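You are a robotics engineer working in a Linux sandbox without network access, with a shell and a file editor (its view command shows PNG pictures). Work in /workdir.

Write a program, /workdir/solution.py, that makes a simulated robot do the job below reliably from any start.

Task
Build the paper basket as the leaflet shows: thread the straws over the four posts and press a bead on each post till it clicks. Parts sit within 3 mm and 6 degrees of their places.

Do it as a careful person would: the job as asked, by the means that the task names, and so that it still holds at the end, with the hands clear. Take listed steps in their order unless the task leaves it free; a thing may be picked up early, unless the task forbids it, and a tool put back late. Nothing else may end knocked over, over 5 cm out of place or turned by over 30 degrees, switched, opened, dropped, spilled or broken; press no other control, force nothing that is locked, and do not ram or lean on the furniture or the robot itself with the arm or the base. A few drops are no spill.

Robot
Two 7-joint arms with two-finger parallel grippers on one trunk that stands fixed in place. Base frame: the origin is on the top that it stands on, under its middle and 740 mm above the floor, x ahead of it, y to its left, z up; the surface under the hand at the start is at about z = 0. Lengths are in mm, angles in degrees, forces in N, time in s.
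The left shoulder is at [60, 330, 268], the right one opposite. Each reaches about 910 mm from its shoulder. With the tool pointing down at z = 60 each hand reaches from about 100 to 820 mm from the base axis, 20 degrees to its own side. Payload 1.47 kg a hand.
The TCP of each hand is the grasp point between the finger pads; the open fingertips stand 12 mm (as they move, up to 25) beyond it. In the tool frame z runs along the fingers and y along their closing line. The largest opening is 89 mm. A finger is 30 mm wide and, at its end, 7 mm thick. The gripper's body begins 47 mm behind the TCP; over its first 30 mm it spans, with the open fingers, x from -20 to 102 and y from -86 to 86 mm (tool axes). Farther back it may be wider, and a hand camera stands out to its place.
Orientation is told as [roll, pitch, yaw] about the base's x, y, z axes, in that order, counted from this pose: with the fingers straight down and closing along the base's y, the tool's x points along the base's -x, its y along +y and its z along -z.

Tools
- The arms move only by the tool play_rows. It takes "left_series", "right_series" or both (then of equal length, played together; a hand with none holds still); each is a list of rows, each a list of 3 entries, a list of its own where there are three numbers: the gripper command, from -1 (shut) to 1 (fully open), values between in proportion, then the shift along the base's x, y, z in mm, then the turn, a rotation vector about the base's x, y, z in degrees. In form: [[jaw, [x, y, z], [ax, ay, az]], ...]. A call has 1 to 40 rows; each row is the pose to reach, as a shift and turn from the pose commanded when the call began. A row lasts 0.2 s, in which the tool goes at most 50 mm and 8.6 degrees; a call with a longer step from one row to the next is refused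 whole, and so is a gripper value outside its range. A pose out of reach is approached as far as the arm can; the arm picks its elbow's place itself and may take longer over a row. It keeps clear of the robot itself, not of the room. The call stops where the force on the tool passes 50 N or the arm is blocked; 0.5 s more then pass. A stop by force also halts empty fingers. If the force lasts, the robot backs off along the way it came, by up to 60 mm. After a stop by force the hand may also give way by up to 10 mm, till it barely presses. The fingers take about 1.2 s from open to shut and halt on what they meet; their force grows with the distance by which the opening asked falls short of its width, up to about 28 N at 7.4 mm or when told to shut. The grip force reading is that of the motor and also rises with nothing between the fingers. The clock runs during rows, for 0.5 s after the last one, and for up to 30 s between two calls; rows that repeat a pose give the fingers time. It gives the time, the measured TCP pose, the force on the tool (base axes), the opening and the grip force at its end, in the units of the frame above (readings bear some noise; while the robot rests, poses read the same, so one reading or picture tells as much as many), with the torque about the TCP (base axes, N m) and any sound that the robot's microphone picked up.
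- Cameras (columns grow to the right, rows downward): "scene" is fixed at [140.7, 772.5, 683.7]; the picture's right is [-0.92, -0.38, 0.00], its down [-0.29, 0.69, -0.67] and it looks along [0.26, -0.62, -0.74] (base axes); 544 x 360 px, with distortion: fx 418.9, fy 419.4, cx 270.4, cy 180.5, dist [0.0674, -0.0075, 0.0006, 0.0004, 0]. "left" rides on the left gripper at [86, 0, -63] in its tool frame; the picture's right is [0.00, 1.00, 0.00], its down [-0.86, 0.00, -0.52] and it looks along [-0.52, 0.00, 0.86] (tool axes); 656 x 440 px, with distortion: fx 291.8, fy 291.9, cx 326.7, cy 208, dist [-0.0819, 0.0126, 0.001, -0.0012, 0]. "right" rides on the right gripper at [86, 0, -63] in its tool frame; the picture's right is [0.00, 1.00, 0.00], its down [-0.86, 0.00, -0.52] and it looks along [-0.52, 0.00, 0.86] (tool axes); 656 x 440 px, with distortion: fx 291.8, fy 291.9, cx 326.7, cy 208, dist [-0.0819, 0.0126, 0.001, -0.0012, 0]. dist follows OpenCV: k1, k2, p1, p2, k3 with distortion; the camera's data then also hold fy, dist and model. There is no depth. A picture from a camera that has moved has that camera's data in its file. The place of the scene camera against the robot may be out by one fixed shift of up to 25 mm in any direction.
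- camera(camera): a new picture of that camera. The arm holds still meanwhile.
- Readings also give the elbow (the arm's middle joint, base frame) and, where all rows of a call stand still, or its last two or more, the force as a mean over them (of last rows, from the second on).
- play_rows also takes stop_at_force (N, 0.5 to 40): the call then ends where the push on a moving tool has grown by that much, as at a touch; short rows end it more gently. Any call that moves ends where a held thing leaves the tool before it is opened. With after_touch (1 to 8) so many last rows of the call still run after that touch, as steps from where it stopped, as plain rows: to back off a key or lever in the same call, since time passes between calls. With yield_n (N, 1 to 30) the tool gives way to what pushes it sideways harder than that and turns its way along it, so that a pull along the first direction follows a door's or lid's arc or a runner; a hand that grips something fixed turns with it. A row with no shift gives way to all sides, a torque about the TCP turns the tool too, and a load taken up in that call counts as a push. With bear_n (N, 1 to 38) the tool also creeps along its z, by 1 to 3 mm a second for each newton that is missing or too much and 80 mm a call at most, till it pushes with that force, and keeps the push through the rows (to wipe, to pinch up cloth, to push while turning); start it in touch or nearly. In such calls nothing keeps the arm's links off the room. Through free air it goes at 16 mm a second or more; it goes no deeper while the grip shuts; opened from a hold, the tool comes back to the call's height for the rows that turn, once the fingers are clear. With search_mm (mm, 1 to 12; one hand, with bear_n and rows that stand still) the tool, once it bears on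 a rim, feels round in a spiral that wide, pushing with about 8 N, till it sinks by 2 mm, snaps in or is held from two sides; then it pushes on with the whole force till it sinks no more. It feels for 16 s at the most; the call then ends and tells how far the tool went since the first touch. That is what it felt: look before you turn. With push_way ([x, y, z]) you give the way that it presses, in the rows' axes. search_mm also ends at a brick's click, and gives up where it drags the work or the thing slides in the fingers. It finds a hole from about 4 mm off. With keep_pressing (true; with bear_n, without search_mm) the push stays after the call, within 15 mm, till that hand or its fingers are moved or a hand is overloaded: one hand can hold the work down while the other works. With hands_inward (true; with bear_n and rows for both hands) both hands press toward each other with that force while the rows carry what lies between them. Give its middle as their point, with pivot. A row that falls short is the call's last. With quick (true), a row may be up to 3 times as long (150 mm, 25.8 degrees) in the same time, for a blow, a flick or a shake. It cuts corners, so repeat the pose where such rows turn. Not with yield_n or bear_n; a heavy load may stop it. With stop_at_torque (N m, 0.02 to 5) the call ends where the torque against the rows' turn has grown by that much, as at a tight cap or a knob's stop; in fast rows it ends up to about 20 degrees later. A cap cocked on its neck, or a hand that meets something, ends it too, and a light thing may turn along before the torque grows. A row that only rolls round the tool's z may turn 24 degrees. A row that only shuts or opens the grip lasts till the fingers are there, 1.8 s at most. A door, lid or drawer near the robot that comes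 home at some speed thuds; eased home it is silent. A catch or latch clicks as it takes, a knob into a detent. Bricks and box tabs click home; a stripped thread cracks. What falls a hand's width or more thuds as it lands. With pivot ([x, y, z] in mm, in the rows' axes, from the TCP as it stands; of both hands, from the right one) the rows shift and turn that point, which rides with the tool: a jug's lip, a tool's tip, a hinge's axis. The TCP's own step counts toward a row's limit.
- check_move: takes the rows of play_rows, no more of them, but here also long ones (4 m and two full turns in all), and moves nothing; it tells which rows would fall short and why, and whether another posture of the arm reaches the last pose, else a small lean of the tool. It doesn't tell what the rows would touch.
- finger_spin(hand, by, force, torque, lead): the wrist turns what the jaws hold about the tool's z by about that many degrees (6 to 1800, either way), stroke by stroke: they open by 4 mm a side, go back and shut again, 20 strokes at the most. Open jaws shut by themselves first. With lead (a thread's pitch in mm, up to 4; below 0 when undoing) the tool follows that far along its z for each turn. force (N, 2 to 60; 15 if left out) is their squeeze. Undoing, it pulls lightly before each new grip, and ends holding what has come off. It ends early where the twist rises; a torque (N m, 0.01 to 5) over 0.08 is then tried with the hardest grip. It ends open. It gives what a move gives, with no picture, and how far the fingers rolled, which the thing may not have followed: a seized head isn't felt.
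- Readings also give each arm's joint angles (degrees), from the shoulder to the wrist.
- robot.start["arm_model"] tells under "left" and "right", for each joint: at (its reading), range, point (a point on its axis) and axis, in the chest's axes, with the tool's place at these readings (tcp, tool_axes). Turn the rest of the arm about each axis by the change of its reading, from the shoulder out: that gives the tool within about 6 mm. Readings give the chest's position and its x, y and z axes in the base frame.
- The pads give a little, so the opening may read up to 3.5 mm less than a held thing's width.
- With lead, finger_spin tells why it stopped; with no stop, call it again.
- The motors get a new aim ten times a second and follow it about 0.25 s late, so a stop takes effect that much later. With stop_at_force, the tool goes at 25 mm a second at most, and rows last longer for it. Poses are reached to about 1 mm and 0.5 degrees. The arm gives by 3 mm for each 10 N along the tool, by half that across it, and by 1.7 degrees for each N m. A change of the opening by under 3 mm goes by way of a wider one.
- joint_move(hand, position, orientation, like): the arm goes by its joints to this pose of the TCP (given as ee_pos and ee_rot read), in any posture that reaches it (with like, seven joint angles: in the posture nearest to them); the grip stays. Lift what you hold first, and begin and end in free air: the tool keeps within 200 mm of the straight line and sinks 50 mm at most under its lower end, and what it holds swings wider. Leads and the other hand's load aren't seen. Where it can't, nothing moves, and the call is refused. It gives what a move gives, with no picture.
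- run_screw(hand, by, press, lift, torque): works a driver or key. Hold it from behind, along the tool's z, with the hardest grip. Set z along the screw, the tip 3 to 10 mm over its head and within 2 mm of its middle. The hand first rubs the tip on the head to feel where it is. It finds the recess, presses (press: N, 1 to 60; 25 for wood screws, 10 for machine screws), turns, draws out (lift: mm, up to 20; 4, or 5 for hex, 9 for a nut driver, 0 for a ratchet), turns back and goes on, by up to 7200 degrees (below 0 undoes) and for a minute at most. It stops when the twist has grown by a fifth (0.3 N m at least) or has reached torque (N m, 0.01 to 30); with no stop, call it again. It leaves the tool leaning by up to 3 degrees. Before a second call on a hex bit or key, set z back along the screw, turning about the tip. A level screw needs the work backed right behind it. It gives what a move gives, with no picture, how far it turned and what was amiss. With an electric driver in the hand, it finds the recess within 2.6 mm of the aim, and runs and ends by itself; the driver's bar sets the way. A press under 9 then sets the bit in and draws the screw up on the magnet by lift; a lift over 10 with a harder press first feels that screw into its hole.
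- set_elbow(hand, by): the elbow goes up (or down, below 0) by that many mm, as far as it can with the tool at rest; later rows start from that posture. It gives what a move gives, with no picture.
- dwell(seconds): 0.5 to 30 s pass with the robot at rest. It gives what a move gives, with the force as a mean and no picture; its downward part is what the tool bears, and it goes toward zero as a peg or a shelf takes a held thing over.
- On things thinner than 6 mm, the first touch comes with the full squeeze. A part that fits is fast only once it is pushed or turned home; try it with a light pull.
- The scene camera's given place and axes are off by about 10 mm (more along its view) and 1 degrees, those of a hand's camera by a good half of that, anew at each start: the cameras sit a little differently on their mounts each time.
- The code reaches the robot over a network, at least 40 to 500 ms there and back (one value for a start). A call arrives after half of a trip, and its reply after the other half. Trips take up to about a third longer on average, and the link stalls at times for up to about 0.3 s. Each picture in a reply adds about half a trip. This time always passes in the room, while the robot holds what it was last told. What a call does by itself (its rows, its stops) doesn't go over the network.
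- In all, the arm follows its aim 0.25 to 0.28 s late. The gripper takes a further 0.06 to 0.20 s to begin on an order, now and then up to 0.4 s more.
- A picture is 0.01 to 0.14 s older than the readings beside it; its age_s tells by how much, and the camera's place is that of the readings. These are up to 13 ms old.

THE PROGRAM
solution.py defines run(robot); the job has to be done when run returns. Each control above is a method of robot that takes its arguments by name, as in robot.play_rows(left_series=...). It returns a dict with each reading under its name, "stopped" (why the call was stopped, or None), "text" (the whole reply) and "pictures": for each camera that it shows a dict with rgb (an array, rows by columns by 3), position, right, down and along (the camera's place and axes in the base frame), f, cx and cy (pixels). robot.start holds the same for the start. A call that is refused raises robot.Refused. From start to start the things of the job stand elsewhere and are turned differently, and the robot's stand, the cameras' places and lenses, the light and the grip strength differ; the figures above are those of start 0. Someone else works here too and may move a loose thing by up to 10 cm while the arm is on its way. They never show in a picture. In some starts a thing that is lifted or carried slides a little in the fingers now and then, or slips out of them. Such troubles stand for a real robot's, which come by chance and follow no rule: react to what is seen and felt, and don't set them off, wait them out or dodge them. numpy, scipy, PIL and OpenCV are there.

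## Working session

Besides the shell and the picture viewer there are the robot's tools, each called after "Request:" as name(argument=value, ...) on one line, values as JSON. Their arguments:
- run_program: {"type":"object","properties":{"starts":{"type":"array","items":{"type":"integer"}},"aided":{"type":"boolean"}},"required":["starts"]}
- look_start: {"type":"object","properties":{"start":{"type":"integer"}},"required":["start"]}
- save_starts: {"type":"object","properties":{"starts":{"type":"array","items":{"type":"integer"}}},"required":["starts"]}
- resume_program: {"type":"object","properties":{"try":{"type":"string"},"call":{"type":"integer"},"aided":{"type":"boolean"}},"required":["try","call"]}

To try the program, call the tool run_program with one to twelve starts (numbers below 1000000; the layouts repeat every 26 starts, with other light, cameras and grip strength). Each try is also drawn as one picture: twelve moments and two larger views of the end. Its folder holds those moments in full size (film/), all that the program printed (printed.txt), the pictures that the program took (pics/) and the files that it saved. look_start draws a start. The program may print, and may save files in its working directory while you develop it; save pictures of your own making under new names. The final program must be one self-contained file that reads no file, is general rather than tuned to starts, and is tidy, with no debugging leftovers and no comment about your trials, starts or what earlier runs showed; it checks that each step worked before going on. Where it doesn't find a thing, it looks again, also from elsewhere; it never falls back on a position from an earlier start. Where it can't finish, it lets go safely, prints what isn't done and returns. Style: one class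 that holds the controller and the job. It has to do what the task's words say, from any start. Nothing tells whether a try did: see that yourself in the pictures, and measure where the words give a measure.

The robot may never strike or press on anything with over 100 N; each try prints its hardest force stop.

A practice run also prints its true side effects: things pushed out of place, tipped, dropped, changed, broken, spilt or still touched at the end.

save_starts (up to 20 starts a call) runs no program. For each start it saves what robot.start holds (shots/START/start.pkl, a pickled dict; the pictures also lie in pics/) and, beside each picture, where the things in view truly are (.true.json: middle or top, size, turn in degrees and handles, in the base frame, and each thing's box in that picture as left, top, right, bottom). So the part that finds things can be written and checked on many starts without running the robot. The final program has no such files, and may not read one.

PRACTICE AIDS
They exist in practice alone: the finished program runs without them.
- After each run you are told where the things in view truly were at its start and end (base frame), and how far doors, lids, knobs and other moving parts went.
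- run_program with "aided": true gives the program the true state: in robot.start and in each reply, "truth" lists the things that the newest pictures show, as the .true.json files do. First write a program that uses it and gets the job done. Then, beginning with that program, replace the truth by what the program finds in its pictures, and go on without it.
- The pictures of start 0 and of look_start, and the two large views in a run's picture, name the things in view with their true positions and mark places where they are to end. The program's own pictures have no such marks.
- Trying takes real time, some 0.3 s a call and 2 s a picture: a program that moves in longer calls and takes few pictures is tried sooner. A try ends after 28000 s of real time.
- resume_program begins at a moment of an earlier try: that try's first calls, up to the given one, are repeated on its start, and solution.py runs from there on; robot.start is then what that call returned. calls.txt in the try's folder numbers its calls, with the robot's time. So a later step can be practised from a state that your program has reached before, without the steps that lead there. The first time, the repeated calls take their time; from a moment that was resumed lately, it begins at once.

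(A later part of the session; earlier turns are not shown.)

Request:
run_program(starts=[3,5,11,16], aided=true)

```text
start 3: the program ran to its end; ended at 646 s after 424 calls; force stops 0; side effects: none; picture: runs/011_start3/film.png
truly, at the start (base frame, mm): basket base middle [385.0, 242.0, 38.0], turned -108.0 degrees; blue straw middle [311.0, 43.0, 6.0], turned -84.0 degrees; blue straw middle [152.0, 305.0, 6.0], turned -83.0 degrees; black straw middle [379.0, 433.0, 6.0], turned -92.0 degrees; black straw middle [192.0, 78.0, 6.0], turned -121.0 degrees; purple straw middle [261.0, 463.0, 6.0], turned -77.0 degrees; purple straw middle [479.0, 52.0, 6.0], turned -81.0 degrees; black straw middle [256.0, 62.0, 6.0], turned -91.0 degrees; black straw middle [318.0, 405.0, 6.0], turned -103.0 degrees; teal straw middle [468.0, 432.0, 6.0], turned -114.0 degrees; teal straw middle [400.0, 35.0, 6.0], turned -90.0 degrees; wooden bead middle [259.0, 230.0, 8.0], turned 20.0 degrees; wooden bead middle [255.0, 311.0, 8.0], turned 14.0 degrees; wooden bead middle [265.0, 192.0, 8.0], turned -23.0 degrees; wooden bead middle [202.0, 227.0, 8.0], turned 5.0 degrees; bearing block middle [408.0, -90.0, 14.0], turned -96.0 degrees
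truly, at the end (base frame, mm): basket base middle [388.0, 238.0, 38.0], turned -109.0 degrees; blue straw middle [435.0, 223.0, 14.0], turned -109.0 degrees; blue straw middle [341.0, 254.0, 14.0], turned -109.0 degrees; black straw middle [373.0, 191.0, 25.0], turned -19.0 degrees; black straw middle [373.0, 191.0, 47.0], turned 161.0 degrees; purple straw middle [341.0, 254.0, 36.0], turned -109.0 degrees; purple straw middle [436.0, 223.0, 36.0], turned -109.0 degrees; black straw middle [404.0, 285.0, 47.0], turned -18.0 degrees; black straw middle [404.0, 285.0, 25.0], turned -19.0 degrees; teal straw middle [341.0, 254.0, 58.0], turned -109.0 degrees; teal straw middle [435.0, 222.0, 58.0], turned -109.0 degrees; wooden bead middle [419.0, 175.0, 71.0], turned 14.0 degrees; wooden bead middle [365.0, 360.0, 8.0], turned 14.0 degrees; wooden bead middle [451.0, 270.0, 71.0], turned -19.0 degrees; wooden bead middle [202.0, 227.0, 8.0], turned 5.0 degrees; leaflet middle [616.0, 219.0, 133.0], turned -91.0 degrees
-0.   18.3   0.    0.  ] [ 0.83  0.23 19.32  2.29  0.  ] 45 60
  base [ 388.74  240.25 -108.59] 71 79
      .405 t620 [356.8, 304.3, 107.4] [0.0, -2.0, -108.5] F [-0.3, 0.2, 0.1] op 17.4  
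      .406 t622 [357.4, 303.6, 101.7] [0.0, -1.9, -108.5] F [0.4, 1.0, 1.9] op 17.4 {'stop_at_force': 3} ['stopped in row 6 (left hand): touch']
  pressed 3 [ 0.3 -0.  11.9  0.1  0.4  0. ]
      .407 t623 [356.8, 303.1, 120.1] [0.0, -0.6, -108.5] F [-0.5, 0.4, -0.2] op 17.4  
      .408 pic 88 ['HELD [ 3.3  0.2 18.1] tilt 1']
  in hand [ 1.74 -0.   18.3   0.    0.  ] [ 0.55  0.23 19.6   2.57 -0.  ] 46 60
  base [ 388.7   239.94 -108.44] 74 80
      .409 t625 [357.2, 303.7, 107.2] [-0.1, -2.8, -108.4] F [-0.1, 0.2, -1.0] op 17.4  
      .410 t627 [357.9, 304.1, 101.7] [0.0, -2.8, -108.4] F [0.4, 0.0, 0.5] op 17.4 {'stop_at_force': 3} ['stopped in row 6 (left hand): touch']
  pressed 3 [ 0.9  0.5 11.6  0.  -0.2  0. ]
      .411 t628 [356.8, 303.2, 119.1] [0.1, -0.2, -108.9] F [-0.1, 0.0, -0.8] op 17.4  
      .412 pic 89 ['HELD [ 3.1  0.2 18.1] tilt 1']
  in hand [ 1.74 -0.   18.3   0.    0.  ] [ 0.79  0.21 19.3   2.14 -0.  ] 45 60
  base [ 388.97  240.62 -108.46] 71 80
      .413 t630 [357.0, 303.4, 106.7] [0.1, -2.4, -108.6] F [0.8, 0.5, -0.2] op 17.4  
      .414 t632 [357.1, 304.0, 101.7] [0.1, -2.4, -108.6] F [-0.2, -0.8, 1.1] op 17.4 {'stop_at_force': 3} ['stopped in row 7 (left hand): touch']
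  pressed 3 [-0.1  0.1 11.9 -0.1 -0.3  0.1]
      .415 t633 [356.1, 303.1, 120.1] [-0.1, 0.2, -108.5] F [0.6, 0.0, -1.0] op 17.4  
      .416 pic 90 ['HELD [ 3.  -0.  18.1] tilt 1']
  in hand [ 1.74 -0.   18.3   0.    0.  ] [ 0.72  0.25 19.29  1.17 -0.  ] 43 60
  base [ 388.68  240.26 -108.36] 74 79
      .417 t635 [356.8, 302.6, 107.0] [-0.2, -0.8, -108.6] F [0.1, 0.2, 0.6] op 17.4  
      .418 t637 [357.2, 303.9, 101.7] [-0.1, -0.8, -108.6] F [0.5, -0.4, 0.6] op 17.4 {'stop_at_force': 3} ['stopped in row 7 (left hand): touch']
  pressed 3 [ 0.6  0.7 11.9 -0.2  0.4 -0.1]
  NOT PLACED
  lay down at [ 364.  357.   27. -109.    0.    0.]
      .420 t639 [364.3, 356.7, 47.9] [-0.2, -0.2, -108.1] F [0.6, -0.2, -0.2] op 17.4  
      .421 t642 [363.8, 356.9, 25.3] [-0.2, -0.2, -108.2] F [0.2, -0.2, 0.2] op 17.4 {'stop_at_force': 3} ['stopped in row 6 (left hand): touch']
      .422 t643 [363.8, 356.9, 25.2] [-0.2, -0.2, -108.2] F [0.0, 0.9, -0.3] op 30.4  
      .423 t645 [365.3, 356.5, 120.1] [-0.2, -0.2, -108.2] F [-0.1, 0.4, -0.8] op 30.4  
      .424 pic 91 
Not done: not placed

start 5: the program ran to its end; ended at 456 s after 341 calls; force stops 0; side effects: none; picture: runs/011_start5/film.png
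truly, at the start (base frame, mm): basket base middle [311.0, 236.0, 38.0], turned -90.0 degrees; blue straw middle [330.0, 68.0, 6.0], turned -88.0 degrees; blue straw middle [270.0, 400.0, 6.0], turned -80.0 degrees; black straw middle [358.0, 419.0, 6.0], turned -90.0 degrees; black straw middle [124.0, 164.0, 6.0], turned -96.0 degrees; purple straw middle [148.0, 384.0, 6.0], turned -97.0 degrees; purple straw middle [426.0, 125.0, 6.0], turned -74.0 degrees; black straw middle [264.0, 41.0, 6.0], turned -70.0 degrees; black straw middle [311.0, 446.0, 6.0], turned -91.0 degrees; teal straw middle [420.0, 359.0, 6.0], turned -106.0 degrees; teal straw middle [378.0, 50.0, 6.0], turned -93.0 degrees; wooden bead middle [197.0, 325.0, 8.0], turned -12.0 degrees; wooden bead middle [204.0, 257.0, 8.0], turned 18.0 degrees; wooden bead middle [186.0, 182.0, 8.0], turned -23.0 degrees; wooden bead middle [199.0, 144.0, 8.0], turned 6.0 degrees; leaflet middle [617.0, 171.0, 133.0], turned -94.0 degrees
truly, at the end (base frame, mm): basket base middle [314.0, 234.0, 38.0], turned -89.0 degrees; blue straw middle [364.0, 235.0, 14.0], turned -89.0 degrees; blue straw middle [264.0, 233.0, 14.0], turned -89.0 degrees; black straw middle [314.0, 283.0, 25.0], turned 1.0 degrees; black straw middle [315.0, 183.0, 47.0], turned 1.0 degrees; purple straw middle [264.0, 233.0, 36.0], turned -89.0 degrees; purple straw middle [364.0, 235.0, 36.0], turned -89.0 degrees; black straw middle [314.0, 184.0, 25.0], turned 1.0 degrees; black straw middle [314.0, 283.0, 47.0], turned -179.0 degrees; teal straw middle [363.0, 235.0, 58.0], turned -89.0 degrees; teal straw middle [264.0, 233.0, 58.0], turned -89.0 degrees; wooden bead middle [197.0, 325.0, 8.0], turned -12.0 degrees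; wooden bead middle [395.0, 328.0, 8.0], turned 46.0 degrees; wooden bead middle [186.0, 182.0, 8.0], turned -23.0 degrees; wooden bead middle [364.0, 185.0, 71.0], turned -89.0 degrees; leaflet middle [617.0, 171.0, 133.0], turned -94.0 degrees
  0.   19.3   0.    0.  ] [-3.96 -0.11 20.77  0.45  0.  ] 45 60
  base [313.65 235.34 -89.44] 50 77
      .322 t435 [363.2, 289.5, 107.0] [-0.3, -0.4, -89.2] F [-0.3, 0.0, -0.9] op 17.0  
      .323 t437 [363.3, 290.4, 102.9] [-0.3, -0.4, -89.3] F [0.3, 0.4, 0.9] op 17.0 {'stop_at_force': 3} ['stopped in row 6 (left hand): touch']
  pressed 3 [ 0.1  0.4 11.7  0.1  0.1 -0.3]
      .324 t438 [363.4, 285.3, 120.2] [0.3, 0.1, -89.8] F [-0.1, -0.4, 0.6] op 17.0  
      .325 pic 68 ['HELD [-1.3 -0.5 19.2] tilt 1']
  in hand [-1.15  0.   19.3   0.    0.  ] [-3.89 -0.03 20.67  0.27  0.  ] 45 60
  base [313.78 235.29 -89.41] 49 77
      .326 t439 [364.1, 290.2, 108.1] [0.3, 0.1, -89.7] F [0.2, 0.8, -0.3] op 17.0  
      .327 t441 [363.8, 290.5, 102.9] [0.3, 0.1, -89.8] F [0.4, 0.3, 1.0] op 17.0 {'stop_at_force': 3} ['stopped in row 5 (left hand): touch']
  pressed 3 [ 0.5  0.7 11.7 -0.4  0.4  0.3]
      .328 t442 [363.1, 286.0, 119.8] [0.1, -0.4, -89.3] F [0.4, 0.6, 0.1] op 17.0  
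      .329 pic 69 ['HELD [-1.9 -0.2 18.8] tilt 1']
  in hand [-1.15  0.   19.3   0.    0.  ] [-3.96 -0.06 20.74  0.25 -0.  ] 44 60
  base [313.51 235.51 -89.57] 51 77
      .330 t443 [362.7, 290.0, 108.3] [0.1, -0.4, -89.2] F [-0.2, 0.6, -0.1] op 17.0  
      .331 t445 [363.3, 288.3, 101.6] [0.0, -0.4, -89.3] F [0.0, -1.3, -0.1] op 17.0 {'stop_at_force': 3} ['stopped in row 7 (left hand): touch']
  pressed 3 [ 0.1 -1.6 10.4  0.3 -0.1  0. ]
      .332 t446 [362.8, 286.7, 120.7] [-0.2, -0.4, -89.8] F [0.5, 0.8, 0.3] op 17.0  
      .333 pic 70 ['HELD [-1.6  0.3 18.7] tilt 1']
  in hand [-1.15  0.   19.3   0.    0.  ] [-3.92 -0.06 20.7   0.14 -0.  ] 45 60
  base [313.9  236.1  -89.16] 51 78
      .334 t448 [363.2, 291.6, 107.4] [-0.1, -0.4, -89.3] F [0.7, 0.2, 0.3] op 17.0  
      .335 t449 [362.8, 291.3, 102.9] [-0.1, -0.4, -89.3] F [0.3, 0.2, 0.6] op 17.0 {'stop_at_force': 3} ['stopped in row 6 (left hand): touch']
  pressed 3 [-0.4  0.5 11.7 -0.1 -0.3 -0.1]
  NOT PLACED
  lay down at [395. 330.  27. -89.   0.   0.]
      .337 t451 [393.8, 330.2, 46.7] [0.0, 0.1, -89.3] F [-0.3, 0.3, 0.3] op 17.0  
      .338 t453 [395.2, 329.4, 26.6] [-0.1, 0.1, -89.3] F [-1.0, -0.8, 0.3] op 17.0 {'stop_at_force': 3} ['stopped in row 6 (left hand): touch']
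      .339 t455 [395.2, 329.4, 26.5] [-0.1, 0.1, -89.3] F [-0.5, -0.4, 0.3] op 29.9  
      .340 t456 [394.5, 330.1, 120.7] [0.1, 0.1, -89.3] F [-0.3, 0.4, -0.2] op 29.9  
      .341 pic 71 ['wooden bead [395. 328.   8.] y46.0 t0']
Not done: not placed

start 11: the program ran to its end; ended at 534 s after 363 calls; force stops 0; side effects: none; picture: runs/011_start11/film.png
truly, at the start (base frame, mm): basket base middle [338.0, 235.0, 38.0], turned -70.0 degrees; blue straw middle [318.0, 62.0, 6.0], turned -97.0 degrees; blue straw middle [267.0, 405.0, 6.0], turned -89.0 degrees; black straw middle [351.0, 433.0, 6.0], turned -88.0 degrees; black straw middle [173.0, 38.0, 6.0], turned -115.0 degrees; purple straw middle [181.0, 436.0, 6.0], turned -55.0 degrees; purple straw middle [399.0, 47.0, 6.0], turned -90.0 degrees; black straw middle [251.0, 46.0, 6.0], turned -85.0 degrees; black straw middle [317.0, 411.0, 6.0], turned -89.0 degrees; teal straw middle [413.0, 415.0, 6.0], turned -81.0 degrees; teal straw middle [365.0, 39.0, 6.0], turned -91.0 degrees; wooden bead middle [160.0, 276.0, 8.0], turned 20.0 degrees; wooden bead middle [227.0, 330.0, 8.0], turned 13.0 degrees; wooden bead middle [226.0, 260.0, 8.0], turned -21.0 degrees; wooden bead middle [152.0, 234.0, 8.0], turned 23.0 degrees; bearing block middle [408.0, -90.0, 14.0], turned -96.0 degrees
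truly, at the end (base frame, mm): basket base middle [347.0, 227.0, 38.0], turned -71.0 degrees; blue straw middle [394.0, 244.0, 14.0], turned 110.0 degrees; blue straw middle [300.0, 210.0, 14.0], turned -71.0 degrees; black straw middle [363.0, 180.0, 25.0], turned -160.0 degrees; black straw middle [363.0, 180.0, 47.0], turned 20.0 degrees; purple straw middle [300.0, 210.0, 36.0], turned -71.0 degrees; purple straw middle [394.0, 243.0, 36.0], turned -70.0 degrees; black straw middle [330.0, 274.0, 47.0], turned 20.0 degrees; black straw middle [331.0, 274.0, 25.0], turned 19.0 degrees; teal straw middle [300.0, 210.0, 58.0], turned -71.0 degrees; teal straw middle [394.0, 244.0, 58.0], turned -70.0 degrees; wooden bead middle [160.0, 276.0, 8.0], turned 20.0 degrees; wooden bead middle [410.0, 197.0, 71.0], turned 50.0 degrees; wooden bead middle [291.0, 327.0, 8.0], turned -28.0 degrees; wooden bead middle [377.0, 291.0, 71.0], turned 137.0 degrees; leaflet middle [576.0, 219.0, 133.0], turned -81.0 degrees
.1, 108.8] F [-0.1, 0.6, 0.9] op 30.0  
      .338 t499 [290.5, 329.6, 118.2] [-0.2, 0.2, 108.8] F [0.9, -0.4, -0.1] op 30.0  
      .339 pic 73 
      .341 t504 [422.7, 322.6, 119.7] [0.2, 0.1, 178.6] F [0.5, -0.3, -0.9] op 30.0  
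      .342 pic 74 
      .344 t511 [289.5, 329.5, 119.2] [0.0, 0.2, 104.8] F [-0.5, 1.0, -0.1] op 30.0  
      .345 pic 75 
  seen bead [291.  329.6] 0.0 grip [ 289.1  329.    27.  -255.2    0.     0. ] 0 30.0 0.4 0
      .346 t512 [289.1, 329.6, 46.5] [0.1, 0.1, 104.9] F [-0.7, 0.1, 0.1] op 30.0  
      .347 t514 [291.1, 330.3, 27.1] [0.0, 0.2, 104.9] F [-0.7, -0.3, -0.1] op 30.0 {'stop_at_force': 4} 
      .348 t516 [291.3, 330.3, 27.2] [0.0, 0.2, 104.9] F [-0.2, -0.7, -0.3] op 16.6  
      .349 t517 [293.1, 329.1, 121.0] [0.1, 0.1, 104.8] F [-0.5, -0.7, -0.4] op 16.6  
      .350 t518 [276.9, 281.8, 120.8] [0.0, 0.1, 108.8] F [-0.4, 0.0, -0.6] op 16.6  
      .351 pic 76 ['HELD [ 3.9  0.2 19.8] tilt 0']
  in hand [ 0.54  0.   19.7   0.    0.  ] [ 1.23  0.08 21.35 -0.34 -0.  ] 55 60
  base [338.2  250.25 -70.52] 18 43
  base [333.64 262.94 -70.36] 14 65
  LOST
      .352 t521 [275.3, 281.5, 120.5] [0.0, 0.1, 108.8] F [0.6, -0.2, 0.4] op 16.6  
      .353 pic 77 ['HELD [ 3.5  0.5 19.5] tilt 0']
  in hand [ 0.54  0.   19.7   0.    0.  ] [ 1.34  0.07 21.24 -0.36 -0.  ] 52 60
  base [338.04 250.19 -70.59] 19 43
  base [341.98 238.74 -70.51] 17 54
  LOST
      .354 t524 [274.4, 282.2, 120.5] [0.0, 0.1, 108.8] F [0.2, -0.3, 0.7] op 16.6  
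      .355 pic 78 ['HELD [ 3.5 -0.5 19.5] tilt 0']
  in hand [ 0.54  0.   19.7   0.    0.  ] [ 1.19  0.05 21.4  -0.29 -0.  ] 53 60
  base [337.96 250.17 -70.6 ] 19 43
  base [344.28 232.07 -70.63] 19 43
  LOST
      .356 t526 [274.5, 282.2, 120.5] [0.0, 0.1, 108.8] F [-0.7, 0.9, -0.4] op 16.6  
      .357 pic 79 ['HELD [ 3.5 -0.4 19.5] tilt 0']
  in hand [ 0.54  0.   19.7   0.    0.  ] [ 1.24  0.07 21.35 -0.2  -0.  ] 55 60
  base [338.03 250.19 -70.59] 19 43
  base [343.93 233.19 -70.61] 19 43
  LOST
  NOT PLACED
  lay down at [ 290.  330.   27. -251.    0.    0.]
      .359 t529 [290.8, 330.1, 48.0] [-0.1, 0.1, 108.8] F [0.7, -0.6, -0.4] op 16.6  
      .360 t531 [289.8, 329.8, 27.0] [-0.1, 0.1, 108.8] F [0.0, 0.6, 0.0] op 16.6 {'stop_at_force': 3} ['stopped in row 6 (left hand): touch']
      .361 t532 [289.8, 329.8, 27.0] [-0.1, 0.1, 108.8] F [-0.5, 0.7, -0.5] op 29.8  
      .362 t534 [288.6, 328.6, 121.0] [-0.2, 0.1, 108.8] F [0.6, -0.2, -0.6] op 29.8  
      .363 pic 80 
Not done: not placed

start 16: the program ran to its end; ended at 554 s after 405 calls; force stops 0; side effects: none; picture: runs/011_start16/film.png
truly, at the start (base frame, mm): basket base middle [384.0, 248.0, 38.0], turned -94.0 degrees; blue straw middle [322.0, 46.0, 6.0], turned -91.0 degrees; blue straw middle [267.0, 349.0, 6.0], turned -86.0 degrees; black straw middle [452.0, 416.0, 6.0], turned -88.0 degrees; black straw middle [153.0, 60.0, 6.0], turned -125.0 degrees; purple straw middle [190.0, 402.0, 6.0], turned -85.0 degrees; purple straw middle [427.0, 65.0, 6.0], turned -58.0 degrees; black straw middle [272.0, 37.0, 6.0], turned -74.0 degrees; black straw middle [321.0, 456.0, 6.0], turned -77.0 degrees; teal straw middle [398.0, 428.0, 6.0], turned -92.0 degrees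; teal straw middle [359.0, 59.0, 6.0], turned -83.0 degrees; wooden bead middle [160.0, 266.0, 8.0], turned -10.0 degrees; wooden bead middle [255.0, 166.0, 8.0], turned -15.0 degrees; wooden bead middle [258.0, 249.0, 8.0], turned 7.0 degrees; wooden bead middle [287.0, 130.0, 8.0], turned 9.0 degrees; bearing block middle [408.0, -90.0, 14.0], turned -96.0 degrees
truly, at the end (base frame, mm): basket base middle [388.0, 243.0, 38.0], turned -96.0 degrees; blue straw middle [438.0, 238.0, 14.0], turned -96.0 degrees; blue straw middle [338.0, 248.0, 14.0], turned -96.0 degrees; black straw middle [393.0, 293.0, 25.0], turned -5.0 degrees; black straw middle [383.0, 194.0, 47.0], turned 174.0 degrees; purple straw middle [338.0, 249.0, 36.0], turned -96.0 degrees; purple straw middle [438.0, 238.0, 36.0], turned -96.0 degrees; black straw middle [393.0, 293.0, 47.0], turned -6.0 degrees; black straw middle [383.0, 194.0, 25.0], turned -6.0 degrees; teal straw middle [437.0, 239.0, 58.0], turned -96.0 degrees; teal straw middle [338.0, 249.0, 58.0], turned -96.0 degrees; wooden bead middle [322.0, 146.0, 8.0], turned 39.0 degrees; wooden bead middle [442.0, 288.0, 71.0], turned -4.0 degrees; wooden bead middle [343.0, 298.0, 71.0], turned -7.0 degrees; wooden bead middle [432.0, 189.0, 71.0], turned -4.0 degrees; bearing block middle [408.0, -90.0, 14.0], turned -96.0 degrees
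ELD [ 1.7  0.5 19.4] tilt 0']
  in hand [ 0.14  0.   19.9   0.    0.  ] [-0.6   0.06 21.44  1.57  0.01] 47 60
  base [387.37 241.35 -95.54] 42 60
      .386 t531 [332.6, 194.1, 109.5] [-0.1, -1.4, 84.3] F [1.2, 0.1, 0.2] op 16.9  
      .387 t533 [332.8, 195.0, 103.4] [-0.1, -1.4, 84.3] F [-0.1, 0.1, 0.4] op 16.9 {'stop_at_force': 3} ['stopped in row 7 (left hand): touch']
  pressed 3 [ 0.1 -0.2 11.5 -0.2  0.2 -0.1]
      .388 t534 [332.3, 195.9, 120.4] [0.1, 0.0, 84.8] F [0.2, -0.3, 0.1] op 16.9  
      .389 pic 82 ['HELD [ 0.9  0.2 19.4] tilt 0']
  in hand [ 0.14  0.   19.9   0.    0.  ] [-0.53  0.08 21.36  1.53  0.01] 42 60
  base [387.08 241.18 -95.65] 40 60
      .390 t536 [332.1, 195.5, 108.9] [0.0, -1.6, 84.5] F [0.6, -0.8, 0.3] op 16.9  
      .391 t538 [332.8, 195.3, 103.6] [0.0, -1.6, 84.5] F [0.3, 0.6, 1.2] op 16.9 {'stop_at_force': 3} ['stopped in row 6 (left hand): touch']
  pressed 3 [ 0.4  0.1 11.8  0.1 -0.1  0. ]
      .392 t539 [332.3, 195.9, 119.7] [0.2, -0.2, 84.4] F [0.6, -0.2, 0.6] op 16.9  
      .393 pic 83 ['HELD [ 2.   0.  19.7] tilt 0']
  in hand [ 0.14  0.   19.9   0.    0.  ] [-0.44  0.1  21.25  1.34  0.01] 43 60
  base [387.48 241.43 -95.81] 52 60
      .394 t540 [333.0, 195.5, 108.0] [0.0, -1.3, 84.2] F [-0.5, 0.4, -0.4] op 16.9  
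      .395 t542 [333.3, 196.1, 103.5] [0.0, -1.2, 84.2] F [-0.3, 0.9, 1.1] op 16.9 {'stop_at_force': 3} ['stopped in row 7 (left hand): touch']
  pressed 3 [ 0.6  0.3 11.8  0.   0.1  0. ]
      .396 t544 [331.8, 196.9, 120.8] [-0.1, -0.3, 84.1] F [0.5, 0.7, 0.7] op 16.9  
      .397 pic 84 ['HELD [ 1.  -0.3 19.8] tilt 0']
  in hand [ 0.14  0.   19.9   0.    0.  ] [-0.78  0.06 21.6   1.65  0.01] 46 60
  base [387.43 241.07 -95.85] 45 61
      .398 t545 [332.6, 195.2, 108.4] [0.1, -1.6, 84.1] F [-0.5, -0.4, 0.3] op 16.9  
      .399 t547 [333.0, 194.5, 103.3] [0.1, -1.7, 84.1] F [0.5, -0.1, 1.7] op 16.9 {'stop_at_force': 3} ['stopped in row 6 (left hand): touch']
  pressed 3 [ 0.5 -0.5 11.2 -0.1 -0.   0.1]
  NOT PLACED
  lay down at [ 322.  146.   27. -276.    0.    0.]
      .401 t549 [320.9, 146.7, 46.1] [-0.1, -0.2, 84.1] F [-1.0, 0.3, -0.4] op 16.9  
      .402 t551 [321.8, 147.2, 26.6] [0.0, -0.2, 84.1] F [-0.3, 0.3, -0.3] op 16.9 {'stop_at_force': 3} ['stopped in row 6 (left hand): touch']
      .403 t552 [321.8, 147.1, 26.6] [0.0, -0.2, 84.1] F [-0.1, 0.1, 0.5] op 30.2  
      .404 t554 [320.5, 146.2, 120.3] [-0.1, -0.1, 84.1] F [1.7, -0.3, 0.8] op 30.2  
      .405 pic 85 
Not done: not placed
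```

```bash
cd /workdir; for s in 3 5 11 16; do echo "=== $s"; grep -E "^part|calib|in hand|base \[|HELD|blocked|seated|pressed|LOST|NOT|heard|left the|pic .*\[" runs/011_start$s/printed.txt | grep -v "^      \.[0-9]* t" | cut -c1-170 | awk '/^part 10/{exit} {print}' | paste -sd' ' | sed 's/ part /\npart /g; s/   */ /g' | cut -c1-520; done
```

```text
=== 3
calibration [ 385.4 242.3 -107.46 10.25 -4.34 -6.39 -0.12 -0.19 0.08] 1400 1688
part 0 .22 pic 8 ['HELD [ 1.9 0.4 21.6] tilt 0'] in hand [ 0.05 0. 21.7 0. 0. ] [ 1.6 0.11 21.13 0. -0.07] 84 84 base [ 385.14 242.5 -107.52] 308 312 seated [-0.2 0.8 0.7 0.1 0. -0.1] .28 pic 9 ['blue straw [433. 228. 14.] y-108.0 t0']
part 1 .41 pic 11 ['blue straw [138. 113. 6.] y-107.0 t0'] .50 pic 13 ['HELD [ 2.2 -0.2 21.7] tilt 0'] in hand [-0.01 0. 21.9 0. 0. ] [ 1.34 0.14 21.28 0.25 -0.1 ] 84 84 base [ 385.4 242.34 -107.34] 246 251 seated [-0.3 0.1 0.6 -0.2 0. 0. ] .56 pic 14 ['blue straw [337. 257. 14.] y-108.0 t0']
part 2 .65 pic 16 ['HELD [ 2.4 -0.1 20.9] tilt 0'] in hand [ 1.04 0. 21.1 0. 0. ] [ 1.49 0.18 20.82 0.04 -0.05] 71 84 base [ 385.51 242.03 -107.33] 184 233 seated [-1. 1.4 0.1 0.2 -0.1 0.2] .71 pic 17 ['black straw [401. 290. 25.] y-17.0 t0']
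part 3 .80 pic 19 ['HELD [ 2.2 0.2 21.2] tilt 0'] in hand [-0.08 -0. 21.1 0. 0. ] [ 1.77 0.13 20.27 0.18 0. ] 78 84 base [ 385.89 242.84 -107.2 ] 152 175 seated [-0.3 -1.3 0.8 0.2 0.1 -0.3] .86 pic 20 ['black straw [371. 195. 25.] y-17.0 t0']
part 4 .95 pic 22 ['HELD [ 2.2 0.1 21.7] tilt 0'] in hand [ 0.2 -0. 21.8 0. 0. ] [ 3.15 0.01 20.02 0.9 -0.06] 79 84 base [ 385.97 242.09 -107.08] 212 222 seated [ 0.1 0.2 2.2 -0.3 -0.2 0.1] blocked [ 0.1 0.2 2.2 -0.3 -0.2 0.1] -44.8 .100 pic 23 ['HELD [ 3.1 0. 21.3] tilt 0'] in hand [ 0.2 -0. 21.8 0. 0. ] [ 2.59 0.03 20.7 0.59 -0.06] 83 84 base [ 385.85 241.84 -107.34] 213 222 seated [-0.5 -0.2 1.3 -0.1 -0.1 0. ] .106 pic 24 ['purple straw [433. 227. 36.] y-107.0 t0']
part 5 .115 pic 26 ['HELD [ 1.3 -0. 21.7] tilt 0'] in hand [-0.51 0. 21.8 0. 0. ] [ 1.72 0.11 21.05 -0.06 -0.17] 70 84 base [ 385.51 241.04 -107.29] 148 161 seated [ 0.8 -0.1 1. 0.4 0. 0.2] .121 pic 27 ['purple straw [338. 256. 36.] y-107.0 t0']
part 6 .130 pic 29 ['HELD [ 0.8 -0. 20.1] tilt 0'] in hand [-0.51 0. 20.3 0. 0. ] [-0.89 0.31 21.81 -1.16 0.14] 65 84 base [ 386.6 241.15 -106.87] 157 202 seated [-0. -0.2 -0.6 -0.1 -0.1 -0.2] .136 pic 30 ['basket base [389. 241. 38.] y-107.0 t0', 'blue straw [436. 227. 14.] y-107.0 t0', 'blue straw [341. 255. 14.] y-107.0 t0', 'black straw [374. 194. 
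part 7 .145 pic 32 ['HELD [ 1.5 -0.1 22. ] tilt 0'] in hand [-0.34 -0. 22.2 0. 0. ] [ 1.61 0.17 20.96 0.24 -0.09] 62 84 base [ 388.49 240.89 -106.88] 132 136 seated [-0.2 -0.2 1.1 -0. 0.5 0.1] .151 pic 33 ['black straw [375. 193. 47.] y163.0 t0']
part 8 .160 pic 35 ['HELD [ 2.1 -0.5 21. ] tilt 0'] in hand [-0.79 -0. 20.7 0. 0. ] [ 2.33 -0.02 18.79 1.06 -0.1 ] 78 84 base [ 388.71 240.76 -106.93] 175 180 seated [ 0.6 -0.6 2.7 0. -0.2 -0.3] blocked [ 0.6 -0.6 2.7 0. -0.2 -0.3] -22.3 .165 pic 36 ['HELD [ 1.4 0.5 20.5] tilt 1'] in hand [-0.79 -0. 20.7 0. 0. ] [ 2.1 -0.03 19.02 0.93 -0.07] 76 84 base [ 388.85 241.34 -106.72] 173 180 seated [-0.5 -1.1 2.1 -0.1 -0.2 0.2] blocked [-0.5 -1.1 2.1 -0.1 -0.2 0.2] -22.9 .170 pic 37 ['HELD [ 1.2 0.4 20.8] tilt 1'] in hand
part 9 .185 pic 40 ['HELD [ 0.7 -0.4 21.8] tilt 0'] in hand [-0.49 -0. 21.6 0. 0. ] [ 1.15 0.12 20.71 -0.03 -0.12] 79 84 base [ 388.19 241.14 -106.83] 89 94 seated [-0.1 0. 0.8 -0. -0. 0.1] .191 pic 41 ['teal straw [340. 256. 58.] y-107.0 t0']
=== 5
calibration [310.84 236.05 -89.53 3.41 -0.15 -10.43 -0.12 -0.09 0.37] 1510 1664
part 0 .22 pic 8 ['HELD [ 0.3 0. 21.6] tilt 0'] in hand [-0.87 -0. 21.6 0. 0. ] [ 1.32 -0.02 20.58 0.4 0.04] 75 84 base [310.79 235.75 -89.51] 275 283 seated [ 0.1 0.1 1. -0. -0.1 0.1] .28 pic 9 ['blue straw [361. 237. 14.] y-90.0 t0']
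part 1 .37 pic 11 ['HELD [ 1.2 -0. 20.7] tilt 0'] in hand [-0.63 -0. 21.2 0. 0. ] [ 1.69 -0.04 20.21 0.19 0.03] 75 84 base [310.9 235.96 -89.45] 255 261 seated [ 0.2 -0.7 0.8 0.2 0.2 -0.3] .43 pic 12 ['blue straw [261. 235. 14.] y-89.0 t0']
part 2 .52 pic 14 ['HELD [ 1.8 0.1 21. ] tilt 0'] in hand [-0.23 0. 21. 0. 0. ] [ 1.39 0. 21.03 -0.02 0.01] 70 84 base [311.41 235.65 -89.17] 144 212 seated [ 0.3 -0.1 -0.1 -0.2 -0.1 0.3] .58 pic 15 ['black straw [312. 285. 25.] y1.0 t0']
part 3 .67 pic 17 ['HELD [ 2. -0.2 19.9] tilt 1'] in hand [-0.04 0. 20.1 0. 0. ] [ 1.05 0.02 20.22 -0.29 -0.07] 69 84 base [311.88 235.52 -89.17] 166 199 seated [ 0.2 0.2 -0.2 -0.3 -0.1 -0.3] .73 pic 18 ['black straw [313. 186. 25.] y1.0 t0']
part 4 .82 pic 20 ['HELD [ 1.6 0.2 21.7] tilt 0'] in hand [-0.03 0. 21.6 0. 0. ] [ 2.36 -0.04 20.14 0.64 -0.01] 76 84 base [312.6 235.72 -89.1 ] 217 218 seated [-0. 0.6 1.6 0.4 0.4 0. ] .88 pic 21 ['purple straw [362. 238. 36.] y-89.0 t0']
part 5 .102 pic 23 ['purple straw [236. 479. 6.] y-97.0 t0'] .111 pic 25 ['HELD [ 2.6 0.7 20.8] tilt 0'] in hand [ 1.28 -0. 20.99 0. 0. ] [ 3.28 -0.04 19.73 0.69 -0.05] 79 84 base [312.28 236.39 -88.75] 135 169 seated [ 1. 0.9 1.5 -0.2 -0.1 -0.1] .117 pic 26 ['purple straw [263. 235. 36.] y-89.0 t0']
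part 6 .126 pic 28 ['HELD [ 1.1 -0. 21.7] tilt 0'] in hand [ 0.23 -0. 22.2 0. 0. ] [-0.82 0.12 24.12 -1.03 0.02] 68 84 base [313.35 236.2 -88.7 ] 132 179 blocked [ 0.4 -0.2 34.5 0.2 -0.2 0.3] -1.5 .130 pic 29 ['HELD [ 1. -0.5 21.7] tilt 1'] in hand [ 0.23 -0. 22.2 0. 0. ] [ 1.43 -0.04 21.26 0.64 -0.11] 62 84 base [313.4 236.11 -88.77] 135 178 seated [-0.8 -0.3 1.1 -0.1 0. -0.3] .136 pic 30 ['black straw [313. 286. 47.] y-179.0 t0']
part 7 .149 pic 32 ['black straw [120. 107. 6.] y-96.0 t0'] .158 pic 34 ['HELD [ 2.1 0.4 22.3] tilt 0'] in hand [ 0.66 -0. 21.9 0. 0. ] [ 1.95 0.03 21.34 0.34 0.06] 61 84 base [313.21 235.74 -88.67] 125 161 seated [ 0.3 -0.8 0.7 -0.5 0.2 0.1] .164 pic 35 ['blue straw [264. 235. 14.] y-89.0 t0', 'black straw [315. 185. 47.] y1.0 t0', 'purple straw [364. 236. 36.] y-89.0 t0']
part 8 .173 pic 37 ['HELD [ 1.4 0. 21.3] tilt 0'] in hand [-0.24 0. 20.9 0. 0. ] [ 1.63 -0.08 20.05 0.84 -0.02] 80 84 base [313.48 235.81 -89. ] 125 136 seated [-0.5 0.2 1.1 0.2 -0.1 -0.2] .179 pic 38 ['teal straw [363. 237. 58.] y-89.0 t0']
part 9 .188 pic 40 ['HELD [ 1.8 -0.1 21.1] tilt 0'] in hand [ 0.66 -0. 21.6 0. 0. ] [ 1.94 -0.02 20.34 0.64 0.01] 83 84 base [313.07 235.71 -89.04] 107 115 seated [-1.5 -0.6 0.6 0. -0.1 0.1] .194 pic 41 ['teal straw [262. 234. 58.] y-89.0 t0']
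=== 11
calibration [337.48 234.91 -70.41 2.93 2.15 -3.34 -0.43 0.11 0.34] 1787 1917
part 0 .22 pic 8 ['HELD [ 1.2 -0. 21.6] tilt 0'] in hand [ 0.3 -0. 21.7 0. 0. ] [ 1.65 0.14 21.64 -0.18 0.12] 77 84 base [337.28 234.79 -70.45] 260 263 seated [ 0.7 0.3 -0. 0. 0. -0.1] .28 pic 9 ['blue straw [385. 252. 14.] y110.0 t0']
part 1 .37 pic 11 ['HELD [ 0.2 0.2 22.3] tilt 0'] in hand [-0.31 -0. 21.7 0. 0. ] [ 0.55 0.05 21.59 -0.02 0.26] 79 84 base [338.07 234.5 -70.43] 247 250 seated [ 0.2 0. 0.3 -0. -0.2 0.1] .43 pic 12 ['blue straw [291. 218. 14.] y-70.0 t0']
part 2 .52 pic 14 ['black straw [290. 457. 6.] y-92.0 t0'] .61 pic 16 ['HELD [ 1.6 0.2 21.8] tilt 0'] in hand [ 0.04 -0. 21.2 0. 0. ] [ 1.4 0.12 21.29 0.07 0.17] 70 84 base [337.75 235. -70.22] 197 220 seated [-0.1 0.4 0.1 -0.1 -0.1 -0.1] .67 pic 17 ['black straw [321. 283. 25.] y20.0 t0']
part 3 .76 pic 19 ['HELD [ 1.4 -0.1 22. ] tilt 0'] in hand [ 1. 0. 22.3 0. 0. ] [ 0.59 0.13 22.38 0.16 0.11] 69 84 base [338.19 235.39 -70.42] 208 209 seated [-0. -0.1 -0.2 -0.1 0.1 -0.2] .82 pic 20 ['black straw [355. 189. 25.] y-160.0 t0']
part 4 .91 pic 22 ['HELD [ 1.8 -0.3 22. ] tilt 0'] in hand [ 0.26 0. 21.7 0. 0. ] [ 0.27 0.13 22.01 1.01 0.09] 58 84 base [339.02 234.86 -70.53] 197 198 blocked [ 0.1 -0.3 46.8 -0.1 0.3 0.2] -0.2 .95 pic 23 ['HELD [ 2.1 0.6 21.4] tilt 0'] in hand [ 0.26 0. 21.7 0. 0. ] [ 0.2 0.12 22.08 0.92 0.1 ] 58 84 base [339. 234.73 -70.63] 197 198 seated [ 0.8 -0.9 0.4 0.1 -0.3 -0.1] .101 pic 24 ['basket base [340. 232. 38.] y-71.0 t0', 'blue straw [387. 249. 14.] y110.0 t0', 'blue straw [294. 216. 14.] y-71.0 t0', 'black stra
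part 5 .114 pic 26 ['purple straw [208. 507. 6.] y-55.0 t0'] .123 pic 28 ['HELD [ 0.6 0.3 21.4] tilt 0'] in hand [-1.07 0. 21.2 0. 0. ] [ 0.77 0.11 21.1 -0. 0.11] 78 84 base [339.99 234.26 -71.63] 68 160 base [340.48 231.79 -70.73] 162 162 seated [ 0.7 -0.8 0.2 0.3 -0.1 -0.2] .129 pic 29 ['purple straw [294. 215. 36.] y-70.0 t0']
part 6 .138 pic 31 ['HELD [ 2. -0.1 21. ] tilt 0'] in hand [ 0.23 -0. 21.3 0. 0. ] [ 0.25 0.2 22.68 -1.02 0.21] 69 84 base [341.57 232.18 -70.45] 153 153 blocked [-0.1 1.1 34.7 -0.1 0.2 -0.1] -1.3 .142 pic 32 ['HELD [ 2.1 -0.3 21.2] tilt 0'] in hand [ 0.23 -0. 21.3 0. 0. ] [ 0.42 0.19 22.5 -0.91 0.18] 69 84 base [341.23 232. -70.36] 172 179 seated [-0. 0.1 -1.1 -0.1 -0.2 0.3] .148 pic 33 ['black straw [325. 280. 47.] y20.0 t0']
part 7 .157 pic 35 ['HELD [ 1.4 -0. 22.1] tilt 0'] in hand [-0.3 0. 21.7 0. 0. ] [ 0.09 0.03 22.95 -0.69 0.06] 69 84 base [342.4 232.64 -70.74] 168 173 seated [-0.1 0.3 -0.8 0.3 0.1 0. ] .163 pic 36 ['basket base [343. 233. 38.] y-70.0 t0', 'blue straw [390. 250. 14.] y110.0 t0', 'blue straw [297. 216. 14.] y-70.0 t0', 'black straw [360. 186. 25
part 8 .172 pic 38 ['HELD [ 1.1 -0.1 21.5] tilt 0'] in hand [-0.27 0. 21.3 0. 0. ] [ 1.41 0.05 21.12 -0.14 0.23] 74 84 base [342.96 232.64 -70.46] 159 160 seated [ 1.5 -0.6 0.3 -0.4 -0. 0. ] .178 pic 39 ['purple straw [297. 216. 36.] y-71.0 t0', 'purple straw [391. 249. 36.] y-70.0 t0', 'teal straw [392. 249. 58.] y-71.0 t0']
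part 9 .187 pic 41 ['HELD [ 1.9 -0.4 21.6] tilt 0'] in hand [-0.1 -0. 21.9 0. 0. ] [ 0.14 0.13 22. 0.43 0.15] 62 84 base [343.23 231.96 -70.71] 113 114 seated [ 0.8 0.2 -0.1 0.3 0.3 -0.4] .193 pic 42 ['black straw [362. 184. 47.] y20.0 t0', 'black straw [327. 278. 47.] y20.0 t0', 'teal straw [298. 214. 58.] y-70.0 t0']
=== 16
calibration [384.37 247.57 -93.66 4.56 -4.71 -0.43 0.18 -0.02 0.29] 1633 1678
part 0 .22 pic 8 ['HELD [ 1. -0.2 21.8] tilt 0'] in hand [-0.89 -0. 21.3 0. 0. ] [-1.06 0.13 21.66 0.79 -0.09] 59 84 base [384.33 247.49 -93.75] 278 283 blocked [ 0.2 -0. 68.9 0.1 0.1 -0.2] -0.1 .26 pic 9 ['HELD [ 1.1 0.2 21.8] tilt 0'] in hand [-0.89 -0. 21.3 0. 0. ] [-1.08 0.11 21.7 0.82 -0.01] 63 84 base [384.41 247.48 -93.65] 307 311 seated [ 0.9 -0. -0.5 -0.1 0.2 0.1] .32 pic 10 ['blue straw [435. 242. 14.] y-94.0 t0']
part 1 .41 pic 12 ['HELD [ 2.7 -0.1 20.6] tilt 1'] in hand [ 0.39 -0. 21. 0. 0. ] [ 0.27 0.12 21.28 0.94 -0.08] 62 84 base [385.28 245.65 -94.01] 236 237 blocked [ 0.7 -0.1 69. -0. -0.2 0.1] 0.0 .45 pic 13 ['HELD [ 2.6 0.3 21.2] tilt 0'] in hand [ 0.39 -0. 21. 0. 0. ] [ 2.28 0.09 20.84 0.2 0. ] 74 84 base [385.06 246.1 -93.95] 235 236 seated [ 0.5 -0.3 0.3 -0.1 -0.1 0.2] .51 pic 14 ['basket base [386. 246. 38.] y-94.0 t0', 'blue straw [336. 249. 14.] y-94.0 t0']
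part 2 .60 pic 16 ['HELD [ 1.3 -0.2 21.5] tilt 0'] in hand [-0.06 0. 21.5 0. 0. ] [ 0.83 0.03 21.38 -0.04 0.16] 72 84 base [385.99 245.55 -94.01] 203 229 seated [-0.4 -0. -0.2 -0.1 -0. 0.1] .66 pic 17 ['black straw [390. 295. 25.] y-4.0 t0']
part 3 .75 pic 19 ['HELD [ 2. -0.6 22.2] tilt 0'] in hand [ 0.49 0. 22. 0. 0. ] [ 1.04 0.06 22.28 -0.21 0.12] 72 84 base [386.67 245.46 -94.12] 170 172 seated [ 1.3 0.2 -0.6 -0.1 -0.2 -0.4] .81 pic 20 ['blue straw [438. 242. 14.] y-94.0 t0', 'black straw [385. 196. 25.] y-4.0 t0']
part 4 .90 pic 22 ['HELD [ 1.9 0.2 21.5] tilt 0'] in hand [ 0.24 -0. 21.4 0. 0. ] [ 2.76 -0.01 20.16 0.62 -0.1 ] 76 84 base [388. 245.92 -93.93] 245 248 seated [-0.8 -0.2 1.8 0.3 0. 0. ] .96 pic 23 ['purple straw [438. 243. 36.] y-94.0 t0']
part 5 .107 pic 25 ['purple straw [173. 496. 6.] y-86.0 t0'] .120 pic 27 ['purple straw [174. 532. 6.] y-86.0 t0'] .129 pic 29 ['HELD [ 2.6 -0.3 21.4] tilt 0'] in hand [ 0.41 0. 21.6 0. 0. ] [ 2.66 0.01 20.8 0.42 0.02] 80 84 base [387.5 246.85 -93.84] 192 198 seated [ 0.2 -0.1 0.7 0.1 0. 0.2] .135 pic 30 ['purple straw [338. 250. 36.] y-94.0 t0']
part 6 .144 pic 32 ['HELD [ 1.4 -0.1 22.2] tilt 0'] in hand [-0.43 0. 21.3 0. 0. ] [-0.84 0.2 24.08 -1.05 0.24] 71 84 base [387.57 246.68 -93.51] 163 178 seated [ 0.7 0. -1.5 -0. 0.1 -0.1] .150 pic 33 ['basket base [390. 247. 38.] y-94.0 t0', 'blue straw [340. 250. 14.] y-94.0 t0', 'black straw [393. 296. 25.] y-3.0 t0', 'black straw [393. 297. 47
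part 7 .159 pic 35 ['HELD [ 0.7 -0.3 22.5] tilt 0'] in hand [ 0.25 -0. 22.5 0. 0. ] [ 1.54 0.12 21.53 0.42 0.15] 60 84 base [389.77 246.76 -93.67] 137 137 seated [ 0. -0.1 1.2 0.1 0.1 0. ] .165 pic 36 ['black straw [386. 197. 47.] y177.0 t0']
part 8 .174 pic 38 ['HELD [ 1.1 0.4 22.5] tilt 0'] in hand [ 0.14 -0. 21.9 0. 0. ] [ 1.94 -0.04 21.29 0.32 0.05] 81 84 base [389.38 246.15 -93.59] 156 158 seated [-0.2 -1.1 0.7 -0.4 -0.1 0. ] .180 pic 39 ['teal straw [439. 243. 58.] y-94.0 t0']
part 9 .189 pic 41 ['HELD [ 2.2 -0.7 21.4] tilt 0'] in hand [ 0.5 -0. 21.2 0. 0. ] [ 2.75 0.06 20.44 0.15 0.02] 72 84 base [388.94 246.15 -93.74] 93 94 seated [-0.1 0.3 0.6 0.4 0. -0.2] .195 pic 42 ['teal straw [339. 250. 58.] y-93.0 t0']
```

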